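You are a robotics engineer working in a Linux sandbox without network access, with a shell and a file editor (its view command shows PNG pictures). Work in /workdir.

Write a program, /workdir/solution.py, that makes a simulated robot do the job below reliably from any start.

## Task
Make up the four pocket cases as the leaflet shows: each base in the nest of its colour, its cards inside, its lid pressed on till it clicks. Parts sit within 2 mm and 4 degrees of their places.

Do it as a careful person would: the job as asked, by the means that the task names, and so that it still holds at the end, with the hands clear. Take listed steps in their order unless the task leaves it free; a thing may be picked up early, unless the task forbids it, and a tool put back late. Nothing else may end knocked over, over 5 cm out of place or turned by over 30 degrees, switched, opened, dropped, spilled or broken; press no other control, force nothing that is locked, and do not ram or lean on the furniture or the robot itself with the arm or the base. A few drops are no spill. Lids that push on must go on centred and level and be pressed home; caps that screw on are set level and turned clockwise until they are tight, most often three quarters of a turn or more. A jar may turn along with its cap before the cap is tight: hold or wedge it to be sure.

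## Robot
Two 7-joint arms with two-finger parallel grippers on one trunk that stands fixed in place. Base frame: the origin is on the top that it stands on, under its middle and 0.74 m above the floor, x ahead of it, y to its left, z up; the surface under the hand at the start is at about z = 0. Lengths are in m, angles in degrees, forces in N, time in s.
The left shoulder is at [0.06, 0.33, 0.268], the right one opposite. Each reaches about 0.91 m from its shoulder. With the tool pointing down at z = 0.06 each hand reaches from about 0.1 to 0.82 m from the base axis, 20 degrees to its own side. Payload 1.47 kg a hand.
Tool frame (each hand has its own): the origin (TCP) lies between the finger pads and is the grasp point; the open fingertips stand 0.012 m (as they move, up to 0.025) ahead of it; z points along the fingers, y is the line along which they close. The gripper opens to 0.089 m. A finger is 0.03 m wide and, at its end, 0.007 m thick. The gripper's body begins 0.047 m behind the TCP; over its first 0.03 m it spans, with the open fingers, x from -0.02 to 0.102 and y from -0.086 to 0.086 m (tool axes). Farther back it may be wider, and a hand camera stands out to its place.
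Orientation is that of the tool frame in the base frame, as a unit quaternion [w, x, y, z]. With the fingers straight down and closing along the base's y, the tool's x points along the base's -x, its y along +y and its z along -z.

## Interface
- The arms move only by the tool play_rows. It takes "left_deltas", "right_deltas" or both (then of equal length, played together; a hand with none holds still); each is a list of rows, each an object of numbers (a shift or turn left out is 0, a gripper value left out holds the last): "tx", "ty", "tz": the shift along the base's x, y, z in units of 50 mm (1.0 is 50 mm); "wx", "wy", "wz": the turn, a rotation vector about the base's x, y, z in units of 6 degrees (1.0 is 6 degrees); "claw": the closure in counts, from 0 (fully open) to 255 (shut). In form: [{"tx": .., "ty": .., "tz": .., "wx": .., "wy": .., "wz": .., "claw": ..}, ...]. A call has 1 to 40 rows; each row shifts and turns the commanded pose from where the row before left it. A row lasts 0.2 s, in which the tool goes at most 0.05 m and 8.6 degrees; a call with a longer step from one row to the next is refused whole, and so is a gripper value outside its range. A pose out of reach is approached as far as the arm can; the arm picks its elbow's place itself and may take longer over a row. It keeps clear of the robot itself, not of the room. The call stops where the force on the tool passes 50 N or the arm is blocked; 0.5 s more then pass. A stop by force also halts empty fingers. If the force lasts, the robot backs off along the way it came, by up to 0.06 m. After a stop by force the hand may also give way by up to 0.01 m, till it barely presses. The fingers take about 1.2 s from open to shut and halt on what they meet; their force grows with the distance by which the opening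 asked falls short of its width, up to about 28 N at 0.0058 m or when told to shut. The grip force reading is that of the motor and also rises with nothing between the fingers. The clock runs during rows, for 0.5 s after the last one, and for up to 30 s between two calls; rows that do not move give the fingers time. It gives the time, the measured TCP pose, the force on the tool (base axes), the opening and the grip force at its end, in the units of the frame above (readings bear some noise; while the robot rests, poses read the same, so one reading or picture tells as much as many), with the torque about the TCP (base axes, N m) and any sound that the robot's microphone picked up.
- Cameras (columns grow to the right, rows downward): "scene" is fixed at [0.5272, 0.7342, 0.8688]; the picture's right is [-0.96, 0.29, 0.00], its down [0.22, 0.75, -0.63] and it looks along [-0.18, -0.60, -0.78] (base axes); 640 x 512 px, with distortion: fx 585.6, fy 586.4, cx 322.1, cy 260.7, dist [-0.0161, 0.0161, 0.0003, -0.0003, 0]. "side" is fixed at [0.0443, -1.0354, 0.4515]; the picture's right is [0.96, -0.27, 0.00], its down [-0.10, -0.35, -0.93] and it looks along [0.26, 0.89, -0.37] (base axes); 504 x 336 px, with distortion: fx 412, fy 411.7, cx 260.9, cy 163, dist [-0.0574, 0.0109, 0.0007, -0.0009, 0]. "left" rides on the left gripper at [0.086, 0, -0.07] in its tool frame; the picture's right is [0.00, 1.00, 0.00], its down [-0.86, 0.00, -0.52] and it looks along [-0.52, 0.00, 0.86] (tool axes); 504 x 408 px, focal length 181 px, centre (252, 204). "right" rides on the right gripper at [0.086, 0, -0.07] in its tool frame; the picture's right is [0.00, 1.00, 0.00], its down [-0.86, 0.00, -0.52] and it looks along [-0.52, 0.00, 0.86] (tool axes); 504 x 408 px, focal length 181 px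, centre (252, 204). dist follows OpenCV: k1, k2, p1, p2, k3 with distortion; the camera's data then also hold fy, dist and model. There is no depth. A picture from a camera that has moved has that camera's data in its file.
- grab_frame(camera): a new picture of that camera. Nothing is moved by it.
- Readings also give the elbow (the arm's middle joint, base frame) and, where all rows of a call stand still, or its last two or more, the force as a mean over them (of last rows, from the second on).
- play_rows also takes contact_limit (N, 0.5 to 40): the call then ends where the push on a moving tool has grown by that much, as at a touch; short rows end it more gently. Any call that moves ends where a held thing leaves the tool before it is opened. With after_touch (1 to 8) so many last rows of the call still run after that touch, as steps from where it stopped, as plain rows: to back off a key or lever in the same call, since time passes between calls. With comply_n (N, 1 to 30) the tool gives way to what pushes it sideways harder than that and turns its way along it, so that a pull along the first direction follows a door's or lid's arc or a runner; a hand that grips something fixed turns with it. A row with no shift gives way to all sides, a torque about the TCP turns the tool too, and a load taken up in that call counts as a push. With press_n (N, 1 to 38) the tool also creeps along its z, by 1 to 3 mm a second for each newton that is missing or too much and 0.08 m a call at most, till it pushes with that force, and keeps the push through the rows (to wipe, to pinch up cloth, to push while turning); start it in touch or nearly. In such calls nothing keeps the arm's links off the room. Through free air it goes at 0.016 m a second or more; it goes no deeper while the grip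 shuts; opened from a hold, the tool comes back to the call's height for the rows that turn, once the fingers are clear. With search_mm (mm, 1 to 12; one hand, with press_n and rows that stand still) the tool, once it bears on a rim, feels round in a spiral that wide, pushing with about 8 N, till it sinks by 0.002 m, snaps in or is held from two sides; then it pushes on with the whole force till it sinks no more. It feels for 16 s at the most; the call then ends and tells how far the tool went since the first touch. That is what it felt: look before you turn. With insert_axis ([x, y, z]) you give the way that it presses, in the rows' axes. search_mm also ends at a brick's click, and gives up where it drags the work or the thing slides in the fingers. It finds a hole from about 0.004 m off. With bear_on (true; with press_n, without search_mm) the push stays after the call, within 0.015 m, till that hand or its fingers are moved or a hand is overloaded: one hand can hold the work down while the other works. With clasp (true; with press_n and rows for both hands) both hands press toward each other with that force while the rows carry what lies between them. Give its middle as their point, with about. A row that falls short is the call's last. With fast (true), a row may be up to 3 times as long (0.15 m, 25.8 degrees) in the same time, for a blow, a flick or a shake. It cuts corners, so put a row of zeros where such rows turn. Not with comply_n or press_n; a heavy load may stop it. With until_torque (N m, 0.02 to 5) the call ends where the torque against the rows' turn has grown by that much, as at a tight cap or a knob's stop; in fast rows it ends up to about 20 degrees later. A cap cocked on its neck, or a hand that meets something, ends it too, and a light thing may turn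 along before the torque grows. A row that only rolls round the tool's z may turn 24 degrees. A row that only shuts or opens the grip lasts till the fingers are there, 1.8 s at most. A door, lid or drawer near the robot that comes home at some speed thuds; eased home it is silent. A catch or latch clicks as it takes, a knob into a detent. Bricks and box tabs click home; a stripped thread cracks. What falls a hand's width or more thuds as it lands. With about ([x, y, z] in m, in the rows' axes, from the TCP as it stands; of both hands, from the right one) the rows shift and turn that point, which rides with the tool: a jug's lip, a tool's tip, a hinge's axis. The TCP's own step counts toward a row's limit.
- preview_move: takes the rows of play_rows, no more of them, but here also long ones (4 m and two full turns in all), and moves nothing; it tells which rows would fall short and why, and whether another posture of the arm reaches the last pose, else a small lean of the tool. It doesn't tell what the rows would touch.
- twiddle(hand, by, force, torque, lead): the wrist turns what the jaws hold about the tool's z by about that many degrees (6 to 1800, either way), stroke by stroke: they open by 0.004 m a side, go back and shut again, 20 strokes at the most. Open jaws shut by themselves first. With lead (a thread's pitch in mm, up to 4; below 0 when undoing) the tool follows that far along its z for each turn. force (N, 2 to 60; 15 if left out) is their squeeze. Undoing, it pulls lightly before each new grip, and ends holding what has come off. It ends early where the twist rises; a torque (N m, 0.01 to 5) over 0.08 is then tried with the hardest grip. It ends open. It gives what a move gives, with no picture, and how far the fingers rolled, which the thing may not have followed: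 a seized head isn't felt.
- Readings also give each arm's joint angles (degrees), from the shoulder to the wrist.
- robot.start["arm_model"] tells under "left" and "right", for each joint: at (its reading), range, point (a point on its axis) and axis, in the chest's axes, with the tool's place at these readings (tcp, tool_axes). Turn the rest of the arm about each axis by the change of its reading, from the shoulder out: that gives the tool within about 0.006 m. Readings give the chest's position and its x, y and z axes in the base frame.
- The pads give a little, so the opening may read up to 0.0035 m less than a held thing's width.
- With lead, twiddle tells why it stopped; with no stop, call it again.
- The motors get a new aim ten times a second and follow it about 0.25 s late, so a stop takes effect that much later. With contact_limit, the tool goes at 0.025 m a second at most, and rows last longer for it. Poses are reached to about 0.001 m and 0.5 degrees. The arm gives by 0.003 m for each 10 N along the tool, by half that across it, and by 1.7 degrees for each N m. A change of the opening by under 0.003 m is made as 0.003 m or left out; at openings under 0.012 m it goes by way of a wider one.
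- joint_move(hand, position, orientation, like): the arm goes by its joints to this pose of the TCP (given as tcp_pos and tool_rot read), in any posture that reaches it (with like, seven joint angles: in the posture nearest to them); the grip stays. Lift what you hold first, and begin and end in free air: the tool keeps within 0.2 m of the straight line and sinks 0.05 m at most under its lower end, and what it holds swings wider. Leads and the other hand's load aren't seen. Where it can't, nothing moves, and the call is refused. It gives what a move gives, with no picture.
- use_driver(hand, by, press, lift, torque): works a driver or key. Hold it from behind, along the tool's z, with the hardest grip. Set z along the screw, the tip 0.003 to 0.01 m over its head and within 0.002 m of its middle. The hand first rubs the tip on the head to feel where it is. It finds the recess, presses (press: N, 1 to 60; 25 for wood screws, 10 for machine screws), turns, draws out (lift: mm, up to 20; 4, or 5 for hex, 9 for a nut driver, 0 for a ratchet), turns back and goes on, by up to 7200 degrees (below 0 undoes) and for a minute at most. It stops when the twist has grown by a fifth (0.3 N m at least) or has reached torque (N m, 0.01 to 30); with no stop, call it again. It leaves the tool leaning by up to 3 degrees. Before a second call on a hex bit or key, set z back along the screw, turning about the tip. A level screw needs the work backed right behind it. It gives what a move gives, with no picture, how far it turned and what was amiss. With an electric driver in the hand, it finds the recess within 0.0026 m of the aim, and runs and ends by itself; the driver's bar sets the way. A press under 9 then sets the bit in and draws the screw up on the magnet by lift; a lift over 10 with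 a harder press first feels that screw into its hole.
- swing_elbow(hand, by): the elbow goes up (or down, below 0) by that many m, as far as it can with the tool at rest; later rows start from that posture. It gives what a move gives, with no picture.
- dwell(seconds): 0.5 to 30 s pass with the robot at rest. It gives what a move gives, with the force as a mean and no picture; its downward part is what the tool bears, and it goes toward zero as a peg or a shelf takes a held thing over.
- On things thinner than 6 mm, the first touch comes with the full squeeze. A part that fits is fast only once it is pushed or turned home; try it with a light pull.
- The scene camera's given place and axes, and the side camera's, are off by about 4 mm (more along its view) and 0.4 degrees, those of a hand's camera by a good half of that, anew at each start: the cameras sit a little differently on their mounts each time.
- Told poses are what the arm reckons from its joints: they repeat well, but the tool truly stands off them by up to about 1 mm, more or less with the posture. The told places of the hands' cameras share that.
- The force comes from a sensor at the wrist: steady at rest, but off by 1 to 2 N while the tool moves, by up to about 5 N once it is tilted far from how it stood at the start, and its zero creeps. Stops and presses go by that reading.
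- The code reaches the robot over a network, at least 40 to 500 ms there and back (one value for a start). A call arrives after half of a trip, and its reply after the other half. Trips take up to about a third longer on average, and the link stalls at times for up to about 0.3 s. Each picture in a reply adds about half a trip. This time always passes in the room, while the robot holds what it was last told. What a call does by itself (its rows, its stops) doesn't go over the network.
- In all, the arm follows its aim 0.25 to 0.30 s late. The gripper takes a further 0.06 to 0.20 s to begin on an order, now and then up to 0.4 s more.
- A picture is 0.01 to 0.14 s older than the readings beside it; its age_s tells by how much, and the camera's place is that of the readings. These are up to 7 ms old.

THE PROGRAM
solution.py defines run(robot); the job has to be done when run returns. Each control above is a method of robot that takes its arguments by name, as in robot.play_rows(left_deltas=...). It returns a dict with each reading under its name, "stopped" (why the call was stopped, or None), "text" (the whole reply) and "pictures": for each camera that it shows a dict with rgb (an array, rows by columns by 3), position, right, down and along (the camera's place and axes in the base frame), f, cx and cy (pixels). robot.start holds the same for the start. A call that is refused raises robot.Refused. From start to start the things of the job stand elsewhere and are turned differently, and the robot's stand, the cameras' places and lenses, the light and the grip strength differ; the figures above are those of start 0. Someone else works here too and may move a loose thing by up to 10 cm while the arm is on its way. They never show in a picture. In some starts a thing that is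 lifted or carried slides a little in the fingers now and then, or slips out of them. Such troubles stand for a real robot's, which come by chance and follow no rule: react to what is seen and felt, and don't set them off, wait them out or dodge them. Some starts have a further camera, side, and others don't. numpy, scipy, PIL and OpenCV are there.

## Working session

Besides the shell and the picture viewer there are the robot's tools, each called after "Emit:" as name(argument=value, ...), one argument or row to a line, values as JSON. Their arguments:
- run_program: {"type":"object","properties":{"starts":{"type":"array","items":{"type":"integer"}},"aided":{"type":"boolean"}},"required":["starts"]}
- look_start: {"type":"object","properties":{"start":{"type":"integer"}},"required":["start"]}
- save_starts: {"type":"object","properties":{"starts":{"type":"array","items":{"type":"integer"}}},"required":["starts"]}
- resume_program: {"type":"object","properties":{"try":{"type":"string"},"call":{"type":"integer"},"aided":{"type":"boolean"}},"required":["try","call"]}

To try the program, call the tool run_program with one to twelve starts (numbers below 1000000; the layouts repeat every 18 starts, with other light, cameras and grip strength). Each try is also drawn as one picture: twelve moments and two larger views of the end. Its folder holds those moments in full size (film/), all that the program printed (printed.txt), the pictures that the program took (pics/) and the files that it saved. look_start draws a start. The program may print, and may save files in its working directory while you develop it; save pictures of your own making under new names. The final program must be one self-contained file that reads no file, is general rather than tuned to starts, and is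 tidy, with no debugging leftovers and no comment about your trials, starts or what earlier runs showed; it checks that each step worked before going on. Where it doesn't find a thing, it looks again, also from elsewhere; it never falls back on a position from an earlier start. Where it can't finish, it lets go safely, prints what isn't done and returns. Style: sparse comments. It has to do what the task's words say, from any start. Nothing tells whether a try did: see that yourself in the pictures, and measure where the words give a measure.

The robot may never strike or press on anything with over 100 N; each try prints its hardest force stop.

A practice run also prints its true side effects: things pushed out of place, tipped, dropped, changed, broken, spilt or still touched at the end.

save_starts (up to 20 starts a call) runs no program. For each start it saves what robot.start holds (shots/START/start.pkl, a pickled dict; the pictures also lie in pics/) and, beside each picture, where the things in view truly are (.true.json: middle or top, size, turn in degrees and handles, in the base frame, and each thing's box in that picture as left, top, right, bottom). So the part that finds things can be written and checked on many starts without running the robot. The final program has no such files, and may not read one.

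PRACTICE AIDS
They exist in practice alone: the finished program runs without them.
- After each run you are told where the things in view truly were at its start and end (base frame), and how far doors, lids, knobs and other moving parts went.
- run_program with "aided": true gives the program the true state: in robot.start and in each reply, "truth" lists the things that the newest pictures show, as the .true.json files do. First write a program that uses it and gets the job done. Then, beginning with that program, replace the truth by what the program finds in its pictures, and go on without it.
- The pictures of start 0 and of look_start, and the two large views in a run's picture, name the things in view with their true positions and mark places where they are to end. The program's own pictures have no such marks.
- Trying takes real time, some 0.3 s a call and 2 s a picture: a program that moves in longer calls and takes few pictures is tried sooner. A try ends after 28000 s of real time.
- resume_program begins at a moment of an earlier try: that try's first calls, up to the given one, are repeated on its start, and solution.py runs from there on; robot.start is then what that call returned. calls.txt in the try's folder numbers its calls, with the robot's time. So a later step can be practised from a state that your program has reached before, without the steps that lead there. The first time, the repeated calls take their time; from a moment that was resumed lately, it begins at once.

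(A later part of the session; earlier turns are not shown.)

```bash
cd /workdir && cp solution.py /tmp/final_c.py && rm -rf /tmp/src_v29 && cp -r src /tmp/src_v29 && sed -n 1,560p solution.py
```

```text
"""Makes up four pocket cases: bases into their nests, card packs into the bases, lids pressed on."""
import itertools
from collections import namedtuple

import cv2
import numpy as np
from scipy.ndimage import gaussian_filter1d
from scipy.optimize import least_squares
from scipy.spatial.transform import Rotation

MM = 0.001
DEG = np.pi / 180

(OTHER, HIDDEN, TABLE, BOARD, BAND, RED, BLUE, GREEN, BLACK, WHITE, YELLOW, PINK, TEAL) = range(13)
COLOUR_NAMES = {RED: "red", BLUE: "blue", GREEN: "green", BLACK: "black",
                WHITE: "white", YELLOW: "yellow", PINK: "pink", TEAL: "teal"}
TABLE_COLOUR = (100, 75, 57)

# The leaflet's order. The jig's x points to the leaflet, as does the banded end of each pack.
CARDS = {RED: WHITE, BLUE: YELLOW, GREEN: PINK, BLACK: TEAL}
NESTS = {RED: (0.062, 0.052), BLUE: (0.062, -0.052), GREEN: (-0.062, 0.052), BLACK: (-0.062, -0.052)}
JIG_SIZE = (0.248, 0.216, 0.014)
NEST_FLOOR = 0.010
DOT_RADIUS = 0.0198
STRIPE_SIZE = (0.080, 0.012)
STRIPE_Y = 0.0951
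BAND_X = (0.019, 0.035)
LEAFLET_WIDTH, LEAFLET_SLANT, LEAFLET_LEAN = 0.42, 0.306, 30

# profile: (inset, height) up the side, and likewise the edges that show within the outline on a near
# and a far side; grip: width in the fingers; tip: height of the fingertips above the foot;
# entry and seat: height of the foot where the part meets its place and where it is home; proud: by how much
# it may stand above that when it has been let down.
Shape = namedtuple("Shape", "name size profile near_edges far_edges grip tip entry seat proud")
BASE = Shape("base", (0.0984, 0.0585, 0.017), ((0.0002, 0), (0.0002, 0.005), (0.0019, 0.0163)),
             ((0.0018, 0.0166), (0.0039, 0.017)), ((0.004, 0.0055),),
             grip=0.055, tip=0.0075, entry=0.014, seat=0.010, proud=0.0013)
PACK = Shape("card pack", (0.090, 0.050, 0.022), ((0, 0), (0, 0.022)),
             ((0, 0.022),), (), grip=0.050, tip=0.0145, entry=0.027, seat=0.0145, proud=0.0015)
LID = Shape("lid", (0.0983, 0.0584, 0.025), ((0.0003, 0), (0, 0.023), (0.0026, 0.025)),
            ((0.0008, 0.0225),), (), grip=0.059, tip=0.008, entry=0.027, seat=0.015, proud=0.006)
SIDEWAYS = {shape: shape._replace(size=(length, height, width), profile=((0, 0), (0, width)), near_edges=(),
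                                  far_edges=(), grip=height, tip=width - 0.014)
            for shape in (BASE, PACK, LID) for length, width, height in [shape.size]}
FLAT, UPSIDE_DOWN, ASKEW, ON_SIDE = range(4)

# A hand's frame has its origin at the TCP, z up the wrist and x away from the camera.
HAND_TO_TOOL = np.diag([-1.0, 1.0, -1.0, 1.0])
CAMERA_PLACE = np.array([-0.0858, 0.0, 0.07])
CAMERA_TILT = 31.2
FULL_OPENING = 0.0888
SHOULDERS = {"left": np.array([0.06, 0.33]), "right": np.array([0.06, -0.33])}
SHOULDER_HEIGHT = 0.268
WRIST = 0.247
STRIDE, TURN_STRIDE = 0.045, 8
LOOK_HEIGHT = 0.045
PATIENCE = 400  # seconds spent on one part before turning to the next


# ---------------------------------------------------------------- geometry

def frame(x=0.0, y=0.0, z=0.0, yaw=0.0, pitch=0.0, roll=0.0):
    pose = np.eye(4)
    pose[:3, :3] = Rotation.from_euler("ZYX", [yaw, pitch, roll], degrees=True).as_matrix()
    pose[:3, 3] = x, y, z
    return pose


def from_vector(vector):
    """Poses from rows of shift and rotation vector."""
    vector = np.asarray(vector, float)
    pose = np.zeros(vector.shape[:-1] + (4, 4))
    pose[..., :3, :3] = Rotation.from_rotvec(vector[..., 3:]).as_matrix()
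    pose[..., :3, 3] = vector[..., :3]
    pose[..., 3, 3] = 1
    return pose


def to_vector(pose):
    return np.r_[pose[:3, 3], Rotation.from_matrix(pose[:3, :3]).as_rotvec()]


def relative(origin, pose):
    return np.linalg.inv(origin) @ pose


def transform(pose, points):
    return points @ np.swapaxes(pose[..., :3, :3], -1, -2) + pose[..., None, :3, 3]


def heading(pose):
    return np.degrees(np.arctan2(-pose[0, 1], pose[1, 1]))


def tilt(pose):
    return np.degrees(np.arccos(np.clip(pose[2, 2], -1, 1)))


def apart(one, other):
    return np.linalg.norm(one[:2, 3] - other[:2, 3])


def wrap(angle, period=360):
    return (angle + period / 2) % period - period / 2


def grid(xs, ys, zs):
    return np.array(list(itertools.product(xs, ys, zs)), float)


def corners(size):
    return grid((-size[0] / 2, size[0] / 2), (-size[1] / 2, size[1] / 2), (0, size[2]))


def circle(radius, z, count):
    angles = np.linspace(0, 2 * np.pi, count, endpoint=False)
    return np.c_[radius * np.cos(angles), radius * np.sin(angles), np.full(count, z)]


def slack(x, y, z, roll, pitch, yaw):
    """How far a pose may be off along and about its own axes, from mm and degrees."""
    return np.array([x * MM, y * MM, z * MM, roll * DEG, pitch * DEG, yaw * DEG])


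def fingertip(opening):
    """How far the fingertips stand ahead of the TCP; the fingers swing on an arc."""
    return np.sqrt(0.055 ** 2 - (0.0355 - (FULL_OPENING - opening) / 2) ** 2) - 0.030


# ---------------------------------------------------------------- pictures

class Balance:
    """The table's colour to one camera: the commonest tint of its pictures so far, at the present brightness."""

    BINS = np.linspace(-1, 1, 201)

    def __init__(self):
        self.counts, self.table = 0, np.array(TABLE_COLOUR, float)

    def apply(self, rgb, where):
        pixels = rgb[where] + 1
        tints = np.log(pixels[:, ::2] / pixels[:, 1:2])
        self.counts += np.histogram2d(*tints.T, bins=(self.BINS, self.BINS))[0]
        peak = np.unravel_index(cv2.GaussianBlur(self.counts, (0, 0), 4).argmax(), self.counts.shape)
        red, blue = self.BINS[list(peak)] + 0.005
        alike = pixels[np.abs(tints - (red, blue)).max(axis=1) < 0.09]
        if len(alike) > 1500:
            self.table = np.exp([red, 0, blue]) * np.percentile(alike[:, 1], 60)
        return (rgb * (TABLE_COLOUR / self.table)).astype(np.float32)


def label_colours(rgb):
    """Names each pixel of a picture that has been balanced on the table."""
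    hue, saturation, value = cv2.split(cv2.cvtColor(rgb, cv2.COLOR_RGB2HSV))
    hue = (hue + 60) % 360 - 60
    labels = np.full(hue.shape, OTHER, np.uint8)
    labels[(saturation < 0.17) | (value < 36)] = BLACK
    labels[(saturation < 0.17) & (value > 145)] = WHITE
    for label, low, high, least, most, bright in (
            (TABLE, 12, 40, 0.28, 0.70, 36), (BOARD, 30, 65, 0.13, 0.40, 120), (BAND, 29, 41, 0.42, 0.80, 105),
            (RED, -8, 10, 0.33, 1, 24), (PINK, -55, -8, 0.12, 0.65, 70), (YELLOW, 41, 65, 0.45, 1, 60),
            (GREEN, 95, 155, 0.20, 1, 0), (TEAL, 155, 200, 0.20, 1, 50), (BLUE, 205, 250, 0.25, 1, 0)):
        labels[(hue >= low) & (hue < high) & (saturation > least) & (saturation <= most)
               & (value > bright) & (value * saturation > 9)] = label
    return labels


class View:
    """A hand camera's picture, with the pose it was taken from and its pixels named by colour."""

    def __init__(self, picture, hand, opening, mount, balance):
        self.rgb = np.asarray(picture["rgb"], np.float32)
        self.focal = picture["f"]
        self.centre = np.array([picture["cx"], picture["cy"]]) - 0.5
        # The camera's axes are told more finely than the tool's, its place less finely.
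        axes = Rotation.from_matrix(np.array([picture[k] for k in ("right", "down", "along")]).T).as_matrix()
        on_hand = frame(*CAMERA_PLACE, pitch=-CAMERA_TILT) @ frame(yaw=90, roll=180)
        self.hand = hand.copy()
        self.hand[:3, :3] = axes @ on_hand[:3, :3].T
        self.told = self.hand @ on_hand
        self.camera = self.told @ from_vector(mount)
        self.blocked = self.finger_mask(opening)
        rows, columns = np.indices(self.blocked.shape)
        spots = self.onto_plane(np.dstack([columns, rows]), 0)
        nearby = (np.abs(spots[..., 0] - 0.33) < 0.35) & (np.abs(spots[..., 1]) < 0.7)
        smooth = cv2.GaussianBlur(self.rgb, (0, 0), 0.8)
        self.labels = label_colours(balance.apply(smooth, nearby & ~self.blocked))
        self.labels[self.blocked] = HIDDEN
        across, down = (cv2.Sobel(np.sqrt(smooth + 4), cv2.CV_32F, dx, 1 - dx) for dx in (1, 0))
        self.gradients = np.dstack([np.sum(a * b, axis=2) * ~self.blocked
                                    for a, b in ((across, across), (across, down), (down, down))])

    def finger_mask(self, opening):
        mask = np.zeros(self.rgb.shape[:2], bool)
        mask[int(0.8 * len(mask)):] = True
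        inner, tip = opening / 2, -fingertip(opening)
        pad = ((inner, tip), (inner + 0.007, tip), (inner, tip + 0.04), (inner + 0.014, tip + 0.04))
        link = ((inner, tip + 0.035), (inner + 0.016, tip + 0.032), (inner + 0.034, tip + 0.05),
                (0.06, 0.075), (0.02, 0.075))
        for side, (outline, half) in itertools.product((-1, 1), ((pad, 0.015), (link, 0.010))):
            points = np.array([(x, side * y, z) for x in (-half, half) for y, z in outline])
            mask |= self.cover(transform(self.hand, points), 3)
        return mask

    def project(self, points):
        local = (points - self.camera[:3, 3]) @ self.camera[:3, :3]
        return local[..., :2] / np.maximum(local[..., 2:], 0.005) * self.focal + self.centre

    def onto_plane(self, pixels, z):
        flat = (pixels - self.centre) / self.focal
        rays = flat @ self.camera[:3, :2].T + self.camera[:3, 2]
        return self.camera[:3, 3] + rays * (z - self.camera[2, 3]) / np.minimum(rays[..., 2:], -0.01)

    def cover(self, points, margin=0):
        """The pixels within the outline of these points."""
        mask = np.zeros(self.rgb.shape[:2], np.uint8)
        depth = (points - self.camera[:3, 3]) @ self.camera[:3, 2] - 0.01
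        ahead, behind = points[depth > 0], points[depth <= 0]
        shares = depth[depth > 0, None] / (depth[depth > 0, None] - depth[depth <= 0])
        cuts = ahead[:, None] + (behind - ahead[:, None]) * shares[..., None]
        if len(ahead):
            pixels = self.project(np.vstack([ahead, cuts.reshape(-1, 3)]))
            cv2.fillConvexPoly(mask, cv2.convexHull(np.round(pixels).astype(np.int32)), 1)
        return cv2.dilate(mask, np.ones((2 * margin + 1,) * 2, np.uint8)) > 0

    def at(self, image, points, outside):
        column, row = np.moveaxis(np.round(self.project(points)).astype(int), -1, 0)
        inside = (row >= 3) & (row < image.shape[0] - 3) & (column >= 3) & (column < image.shape[1] - 3)
        return np.where(inside, image[row * inside, column * inside], outside)

    def label(self, points):
        return self.at(self.labels, points, HIDDEN)

    def blobs(self, mask, z, smallest, largest):
        """The patches of the mask whose area on the plane at z is within bounds, as points on that plane."""
        mask = cv2.morphologyEx(mask.astype(np.uint8), cv2.MORPH_OPEN, np.ones((2, 2), np.uint8))
        count, patches, stats, _ = cv2.connectedComponentsWithStats(mask, connectivity=4)
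        for index in range(1, count):
            if stats[index, cv2.CC_STAT_AREA] >= 25:
                points = self.onto_plane(np.argwhere(patches == index)[:, ::-1], z)
                depth = (points - self.camera[:3, 3]) @ self.camera[:3, 2]
                area = np.sum(depth ** 3) / (self.focal ** 2 * (self.camera[2, 3] - z))
                if smallest < area < largest:
                    yield points

    def normals(self, pose, rows):
        pixels = self.project(transform(pose, rows[:, :3]))
        along = self.project(transform(pose, rows[:, :3] + 1e-5 * rows[:, 3:])) - pixels
        return along[:, ::-1] * (1, -1) / np.linalg.norm(along, axis=1, keepdims=True)

    def edge_strength(self, points, normals):
        """From 0 to 1, how plainly the picture shows an edge with that normal at each point."""
        gradients = cv2.remap(self.gradients, self.project(points).astype(np.float32), None, cv2.INTER_LINEAR)
        nx, ny = normals.T
        slope = np.sqrt(np.abs(np.sum(gradients * np.c_[nx * nx, 2 * nx * ny, ny * ny], axis=-1)))
        return slope / (slope + 6)

    def edges_across(self, pixels, normals, reach):
        """How far along each normal the strongest nearby edge lies, and whether there is one."""
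        steps = np.arange(-reach - 2, reach + 2.01, 0.25)
        lines = pixels[:, None] + normals[:, None] * steps[:, None]
        along = (normals[:, ::-1] * (-1, 1))[:, None]
        profiles = sum(cv2.remap(self.rgb, (lines + k * along).astype(np.float32), None, cv2.INTER_LINEAR)
                       for k in (-1, 0, 1)) / 3
        slope = 4 * np.linalg.norm(gaussian_filter1d(profiles, 2.4, axis=1, order=1), axis=2)
        peaks = (slope >= np.roll(slope, 1, axis=1)) & (slope >= np.roll(slope, -1, axis=1))
        weight = slope * peaks * (np.abs(steps) <= reach) * np.exp(-0.5 * (steps / reach) ** 2)
        best = np.clip(weight.argmax(axis=1), 2, len(steps) - 3)
        before, peak, after = (slope[np.arange(len(best)), best + k] for k in (-2, 0, 2))
        fraction = np.clip(0.5 * (before - after) / np.minimum(before - 2 * peak + after, -1e-6), -1, 1)
        return steps[best] + 0.5 * fraction, weight.max(axis=1) > 2.5


# ---------------------------------------------------------------- fitting models to pictures

Fit = namedtuple("Fit", "pose information support score", defaults=(0,))
NO_FIT = Fit(None, None, 0)


def climb(score, poses, spread, rounds=6, count=250):
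    """Random search for the pose of best score, from the given poses on."""
    random = np.random.default_rng(0)
    for step in range(rounds):
        best = poses[np.argsort(-score(poses))[:12]]
        changes = from_vector(random.normal(size=(count, 6)) * spread * 0.7 ** step)
        poses = np.concatenate([best, best[random.integers(len(best), size=count)] @ changes])
    return poses[np.argmax(score(poses))]


def segment(start, end, count):
    """Rows of point and direction along an edge, short of its ends."""
    start, end = np.array(start, float), np.array(end, float)
    points = start + (end - start) * np.linspace(0, 1, count + 2)[1:-1, None]
    return np.hstack([points, np.tile((end - start) / np.linalg.norm(end - start), (count, 1))])


def rectangle(x, y, length, width, z, counts):
    ring = [(x + a * length / 2, y + b * width / 2, z) for a, b in ((-1, -1), (1, -1), (1, 1), (-1, 1))]
    return [segment(ring[i], ring[(i + 1) % 4], counts[i % 2]) for i in range(4)]


def dot_edges(eye):
    radial = circle(1, 0, 20)
    return np.vstack([np.hstack([radial * DOT_RADIUS + (x, y, NEST_FLOOR), np.cross((0, 0, 1), radial)])
                      for x, y in NESTS.values()])


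def jig_edges(eye):
    edges = rectangle(0, 0, *JIG_SIZE, (30, 30))
    for x, y in NESTS.values():
        edges += rectangle(x, np.sign(y) * STRIPE_Y, *STRIPE_SIZE, JIG_SIZE[2], (14, 2))
    return np.vstack([*edges, dot_edges(eye)])


def part_edges(shape, eye):
    """The part's outline as seen from the eye, and the plain edges within it."""
    edges = []
    insets, heights = np.array(shape.profile).T
    for axis, side in itertools.product((0, 1), (-1, 1)):
        beyond = side * eye[axis] - shape.size[axis] / 2
        levels = [shape.profile[np.argmax((-beyond - insets) / np.maximum(eye[2] - heights, MM))]]
        slant = beyond / max(eye[2], MM)
        levels += shape.near_edges if slant > 0.1 else shape.far_edges if slant < -0.4 else ()
        for inset, height in levels:
            ends = np.full((2, 3), float(height))
            ends[:, axis] = side * (shape.size[axis] / 2 - inset)
            ends[:, 1 - axis] = np.array([-1, 1]) * (shape.size[1 - axis] / 2 - 0.004)
            edges.append(segment(*ends, (24 if axis else 18) // (1 if (inset, height) == levels[0] else 2)))
    if shape is PACK:
        edges += [segment((x, -0.022, PACK.size[2]), (x, 0.022, PACK.size[2]), 12) for x in BAND_X]
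    return np.vstack(edges)


def fit_edges(views, pose, edges, spread, reaches=(3, 2, 1.5), covers=(), change=(0, 0, 0, 0, 0, 0)):
    """Refines a pose against the pictures' edges. covers are outlines that stand in front of the thing."""
    masks = [np.any([view.blocked] + [view.cover(points, 3) for points in covers], axis=0) for view in views]
    change = np.array(change, float)
    nudges = from_vector(np.eye(6) * 1e-5)
    for reach in reaches:
        now = pose @ from_vector(change)
        slopes, offsets, seen = [np.zeros((0, 6))], [np.zeros(0)], 0
        for view, mask in zip(views, masks):
            rows = edges(relative(now, view.camera)[:3, 3])
            rows = rows[~view.at(mask, transform(now, rows[:, :3]), True)]
            if len(rows) < 2:
                continue
            pixels = view.project(transform(now, rows[:, :3]))
            normals = view.normals(now, rows)
            offset, found = view.edges_across(pixels, normals, reach)
            moved = view.project(transform(now @ nudges, rows[:, :3])) - pixels
            slopes.append((np.sum(moved * normals, axis=2).T / 1e-5)[found])
            offsets.append(offset[found])
            seen += len(rows)
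        slopes, offsets, step = np.vstack(slopes), np.concatenate(offsets), np.zeros(6)
        for scale in np.geomspace(reach, max(0.35, reach / 5), 6):
            weights = 1 / (1 + ((offsets - slopes @ step) / scale) ** 2)
            information = slopes.T @ (slopes * weights[:, None]) + np.diag(spread ** -2)
            step = np.linalg.solve(information, slopes.T @ (weights * offsets) - change / spread ** 2)
        change += step
    support = np.sum(np.exp(-0.5 * ((offsets - slopes @ step) / 0.5) ** 2)) / max(seen, 30)
    return Fit(pose @ from_vector(change), information, support)


def fit_jig(view, guess):
    """The empty jig's pose from a rough guess; the dots come first, as straight edges can be confused."""
    rough = [fit_edges([view], guess @ frame(*shift), dot_edges, slack(8, 8, 3, 0.3, 0.3, 3), (10, 7, 4, 2)).pose
             for shift in ((0, 0, 0), *circle(0.008, 0, 4))]
    return max((fit_edges([view], pose, jig_edges, slack(5, 5, 5, 1, 1, 1), (3, 2, 1.5)) for pose in rough),
               key=lambda fit: fit.support)


def colour_match(view, poses, shape, colour):
    """For each pose, the shares of the part's area that do and don't show its colour, and the shares
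    of a ring round it that show that colour and that show table or jig."""
    length, width, height = shape.size
    xs, ys = np.linspace(-1, 1, 10) * (length / 2 - 0.003), np.linspace(-1, 1, 5) * (width / 2 - 0.003)
    area = grid(xs, ys, [height])
    if shape is not PACK:
        area = np.vstack([area, grid(xs[::3], ys[::2], [0.002])])
    banded = (shape.name == PACK.name) & (area[:, 0] > BAND_X[0]) & (area[:, 0] < BAND_X[1])
    labels = view.label(transform(poses, area))
    right = labels == np.where(banded, BAND, colour)
    wrong = ~right & ~np.isin(labels, (HIDDEN, OTHER, BLACK, WHITE))
    ring = np.vstack(rectangle(0, 0, length + 0.008, width + 0.008, 0, (9, 6)))
    eyes = np.einsum("nij,ni->nj", poses[:, :3, :3], view.camera[:3, 3] - poses[:, :3, 3])
    faces_away = np.sum((eyes[:, None] - ring[:, :3]) * np.cross(ring[:, 3:], (0, 0, 1)), axis=2) < 0
    around = view.label(transform(poses, ring[:, :3] + faces_away[..., None] * (0, 0, height)))
    return (right.mean(axis=1), wrong.mean(axis=1), np.mean(around == colour, axis=1),
            np.isin(around, (TABLE, BOARD)).mean(axis=1))


def colour_score(views, poses, shape, colour):
    matches = (colour_match(view, poses, shape, colour) for view in views)
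    return sum(right - wrong - spill for right, wrong, spill, _ in matches) / len(views)


def fit_part(views, pose, shape, colour, spread, effort=300):
    """Searches round the pose for the best match of edges and colour, and refines it."""
    rows = [part_edges(shape, relative(pose, view.camera)[:3, 3]) for view in views]
    normals = [view.normals(pose, edges) for view, edges in zip(views, rows)]

    def score(poses):
        strength = np.mean([view.edge_strength(transform(poses, edges[:, :3]), across).mean(axis=1)
                            for view, edges, across in zip(views, rows, normals)], axis=0)
        return strength + 0.3 * colour_score(views, poses, shape, colour)

    changes = np.random.default_rng(0).normal(size=(4 * effort, 6)) * spread
    changes *= np.linspace(0, 1, len(changes))[:, None] ** 0.5
    best = climb(score, pose @ from_vector(changes), 0.3 * spread, 5, effort)
    fit = fit_edges(views, pose, lambda eye: part_edges(shape, eye), spread, (1.5, 1.25, 1),
                    change=to_vector(relative(pose, best)))
    return fit._replace(score=score(fit.pose[None])[0])


def shows(view, pose, shape, colour):
    right, wrong, spill, ground = (share[0] for share in colour_match(view, pose[None], shape, colour))
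    return right > 0.5 and wrong < 0.25 and spill < 0.3 and ground > 0.25


def is_blank(view, pose):
    """Whether the pack's upper face lacks the name that is printed on its top card."""
    face = transform(pose, grid(np.arange(-38, 2) * MM, np.arange(20) * MM, [PACK.size[2]]))
    shades = np.log(view.at(view.rgb.sum(axis=2), face, 0) + 10).reshape(40, 20)
    detail = cv2.GaussianBlur(shades, (0, 0), 1) - cv2.GaussianBlur(shades, (0, 0), 3)
    return detail.std() < 0.03


def poses_over(points, z, count=400):
    """Level poses of any heading, spread over the points."""
    random = np.random.default_rng(0)
    vectors = np.zeros((count, 6))
    vectors[:, :2] = points[random.integers(len(points), size=count), :2]
    vectors[:, 2] = z
    vectors[:, 5] = random.uniform(-np.pi, np.pi, count)
    return from_vector(vectors)


def shapes_of(colour):
    return (BASE, LID) if colour in NESTS else (PACK,)


def find_parts(view, colour, ignored):
    """Parts of this colour that lie flat on the table, each as a fit for every shape it may have."""
    shapes = shapes_of(colour)
    area = shapes[0].size[0] * shapes[0].size[1]
    mask = (view.labels == colour) & ~ignored
    found = []
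    for points in view.blobs(mask, 0.015, 0.25 * area, 6 * area):
        for _ in range(2):
            if len(points) < 25 or min(np.linalg.norm(points[0, :2] - s) for s in SHOULDERS.values()) > 0.9:
                break
            pose = climb(lambda poses: colour_score([view], poses, shapes[-1], colour),
                         poses_over(points, 0), slack(8, 8, 0, 0, 0, 14))
            is_known = any(apart(pose, fits[shapes[-1]].pose) < 0.03 for fits in found)
            if is_known or not shows(view, pose, shapes[-1], colour):
                break
            found.append({shape: fit_part([view], pose, shape, colour, slack(5, 4, 0.3, 0.03, 0.03, 3), 120)
                          for shape in shapes})
            rest = points[~view.at(view.cover(transform(pose, corners(shapes[-1].size)), 3), points, True)]
            points = rest if len(rest) > 0.2 * len(points) else []
    return found


def find_stray(views, spots, shape, colour):
    """The best fit of a part at one of these spots that may lie askew, from views of several sides."""
    def score(poses):
        return colour_score(views, poses, shape, colour)

    def refine(pose):
        return fit_part(views, pose, shape, colour, slack(3, 3, 4, 6, 5, 4), 200)

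    spots = spots[sum((view.label(spots) == colour for view in views), np.zeros(len(spots))) > len(views) / 2]
    if len(views) < 2 or len(spots) < 5:
        return NO_FIT
    guesses = poses_over(spots, np.linspace(0, 0.035, 1500), 1500)
    guesses, fits = guesses[np.argsort(-score(guesses))], []
    while len(guesses) and len(fits) < 3:
        alike = (np.linalg.norm(guesses[:, :2, 3] - guesses[0, :2, 3], axis=1) < 0.03) & (
            np.abs(guesses[:, :3, 0] @ guesses[0, :3, 0]) > 0.8)
        fits.append(refine(climb(score, guesses[alike], slack(7, 7, 6, 10, 8, 10), 8)))
        guesses = guesses[~alike]
    for y, pitch, roll in ((5, 0, 12), (-5, 0, 12), (5, 0, -12), (-5, 0, -12), (0, 8, 0), (0, -8, 0), (0, 0, 0)):
        fits.append(refine(max(fits, key=lambda fit: fit.score).pose @ frame(0, y * MM, 0, 0, pitch, roll)))
    best = max(fits, key=lambda fit: fit.score)
    return best if best.score > 0.62 and best.pose[2, 3] > -0.006 and tilt(best.pose) < 50 else NO_FIT


def find_jig(views):
    """The jig's pose, from pairs of its coloured dots or stripes."""
    marks, wanted = [], []
    for colour, (x, y) in NESTS.items():
        stripe = grid(x + np.linspace(-0.034, 0.034, 6), [np.sign(y) * STRIPE_Y], [JIG_SIZE[2]])
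        dot = grid((x - 0.011, x + 0.011), (y - 0.011, y + 0.011), [NEST_FLOOR])
        marks += [stripe, dot]
        wanted += [colour] * (len(stripe) + len(dot))
    marks += [grid((-0.118, 0, 0.118), np.linspace(-0.09, 0.09, 5), [JIG_SIZE[2]])]
    marks, wanted = np.vstack(marks), np.array(wanted + [BOARD] * 15)

    def score(view, poses):
        labels = view.label(transform(poses, marks))
        return np.mean(np.where(labels == wanted, 1, -0.5 * (labels != HIDDEN)), axis=1)

    found = []
    for view in views:
        spots = [(colour, points[:, :2].mean(axis=0)) for colour in NESTS
                 for points in view.blobs(view.labels == colour, 0.012, 0.0005, 0.002)]
        guesses = []
        for ((first, p), (second, q)), on_stripes in itertools.product(itertools.combinations(spots, 2), (0, 1)):
            a, b = (np.array(NESTS[c]) * (1, STRIPE_Y / 0.052 if on_stripes else 1) for c in (first, second))
            if first != second and abs(np.linalg.norm(q - p) - np.linalg.norm(b - a)) < 0.012:
                yaw = np.degrees(np.arctan2(*(q - p)[::-1]) - np.arctan2(*(b - a)[::-1]))
                guesses.append(frame(*(p + q) / 2, yaw=yaw) @ frame(*-(a + b) / 2))
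        if guesses:
            pose = climb(lambda poses: score(view, poses), np.array(guesses), slack(4, 4, 0, 0, 0, 2), 4, 100)
            found.append((score(view, pose[None])[0], view, pose))
    best, view, pose = max(found, key=lambda entry: entry[0], default=(0, None, None))
    if best < 0.4:
        return None
    return fit_edges([view], pose, jig_edges, slack(9, 9, 0.01, 0.001, 0.001, 3), (4, 3, 2)).pose


def find_leaflet(views, jig):
    """The middle of the leaflet's lower edge, with x pointing away from the jig."""
    half = LEAFLET_WIDTH / 2
    face = frame(pitch=LEAFLET_LEAN)
    along, up = np.linspace(-half, half, 22)[1:-1], np.linspace(0.01, 0.1, 8)
    margin = transform(face, np.vstack([grid([0], along, [0.005, 0.011]), grid([0], (0.006 - half, half - 0.006), up)]))
    beyond = np.vstack([grid([-0.007], along, [0]), transform(face, grid([0], (-half - 0.01, half + 0.01), up))])

    def score(poses):
        total = 0
        for view in views:
            inner, outer = view.label(transform(poses, margin)), view.label(transform(poses, beyond))
            total += np.mean((inner == WHITE) + 0.7 * (inner == BLACK) - (inner == TABLE), axis=1)
            total += np.mean((outer == TABLE) * 1.0 - (outer == WHITE) - 0.7 * (outer == BLACK), axis=1)
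        return total

    guesses = grid(np.arange(0.13, 0.4, 0.008), np.arange(-0.3, 0.31, 0.04), np.arange(-24, 25, 4) * DEG)
    poses = jig @ from_vector(np.insert(guesses, [2, 2, 2], 0, axis=1))
    pose = climb(score, poses, slack(4, 15, 0, 0, 0, 2))
    return pose if score(pose[None])[0] > 1 else None


def calibrate(sightings, jig, mount):
    """The jig's pose and the camera's offset on its mount that best explain one hand's views of the jig."""
    scatter = np.diag(slack(0.4, 0.4, 0.4, 0.06, 0.06, 0.06) ** 2)
    weights = [np.linalg.cholesky(np.linalg.inv(np.linalg.inv(information) + scatter)).T
               for _, _, information in sightings]

    def errors(x):
        place = frame(x[0], x[1], yaw=x[2] / DEG)
        misses = [weight @ to_vector(relative(place, told @ from_vector(x[3:]) @ seen))
                  for weight, (told, seen, _) in zip(weights, sightings)]
        return np.concatenate(misses + [x[3:] / slack(3, 3, 3, 0.4, 0.4, 0.4)])

    x = least_squares(errors, np.r_[jig[:2, 3], heading(jig) * DEG, mount], x_scale=MM, loss="soft_l1", f_scale=2).x
    return frame(x[0], x[1], yaw=x[2] / DEG), x[3:]


# ---------------------------------------------------------------- arms
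```

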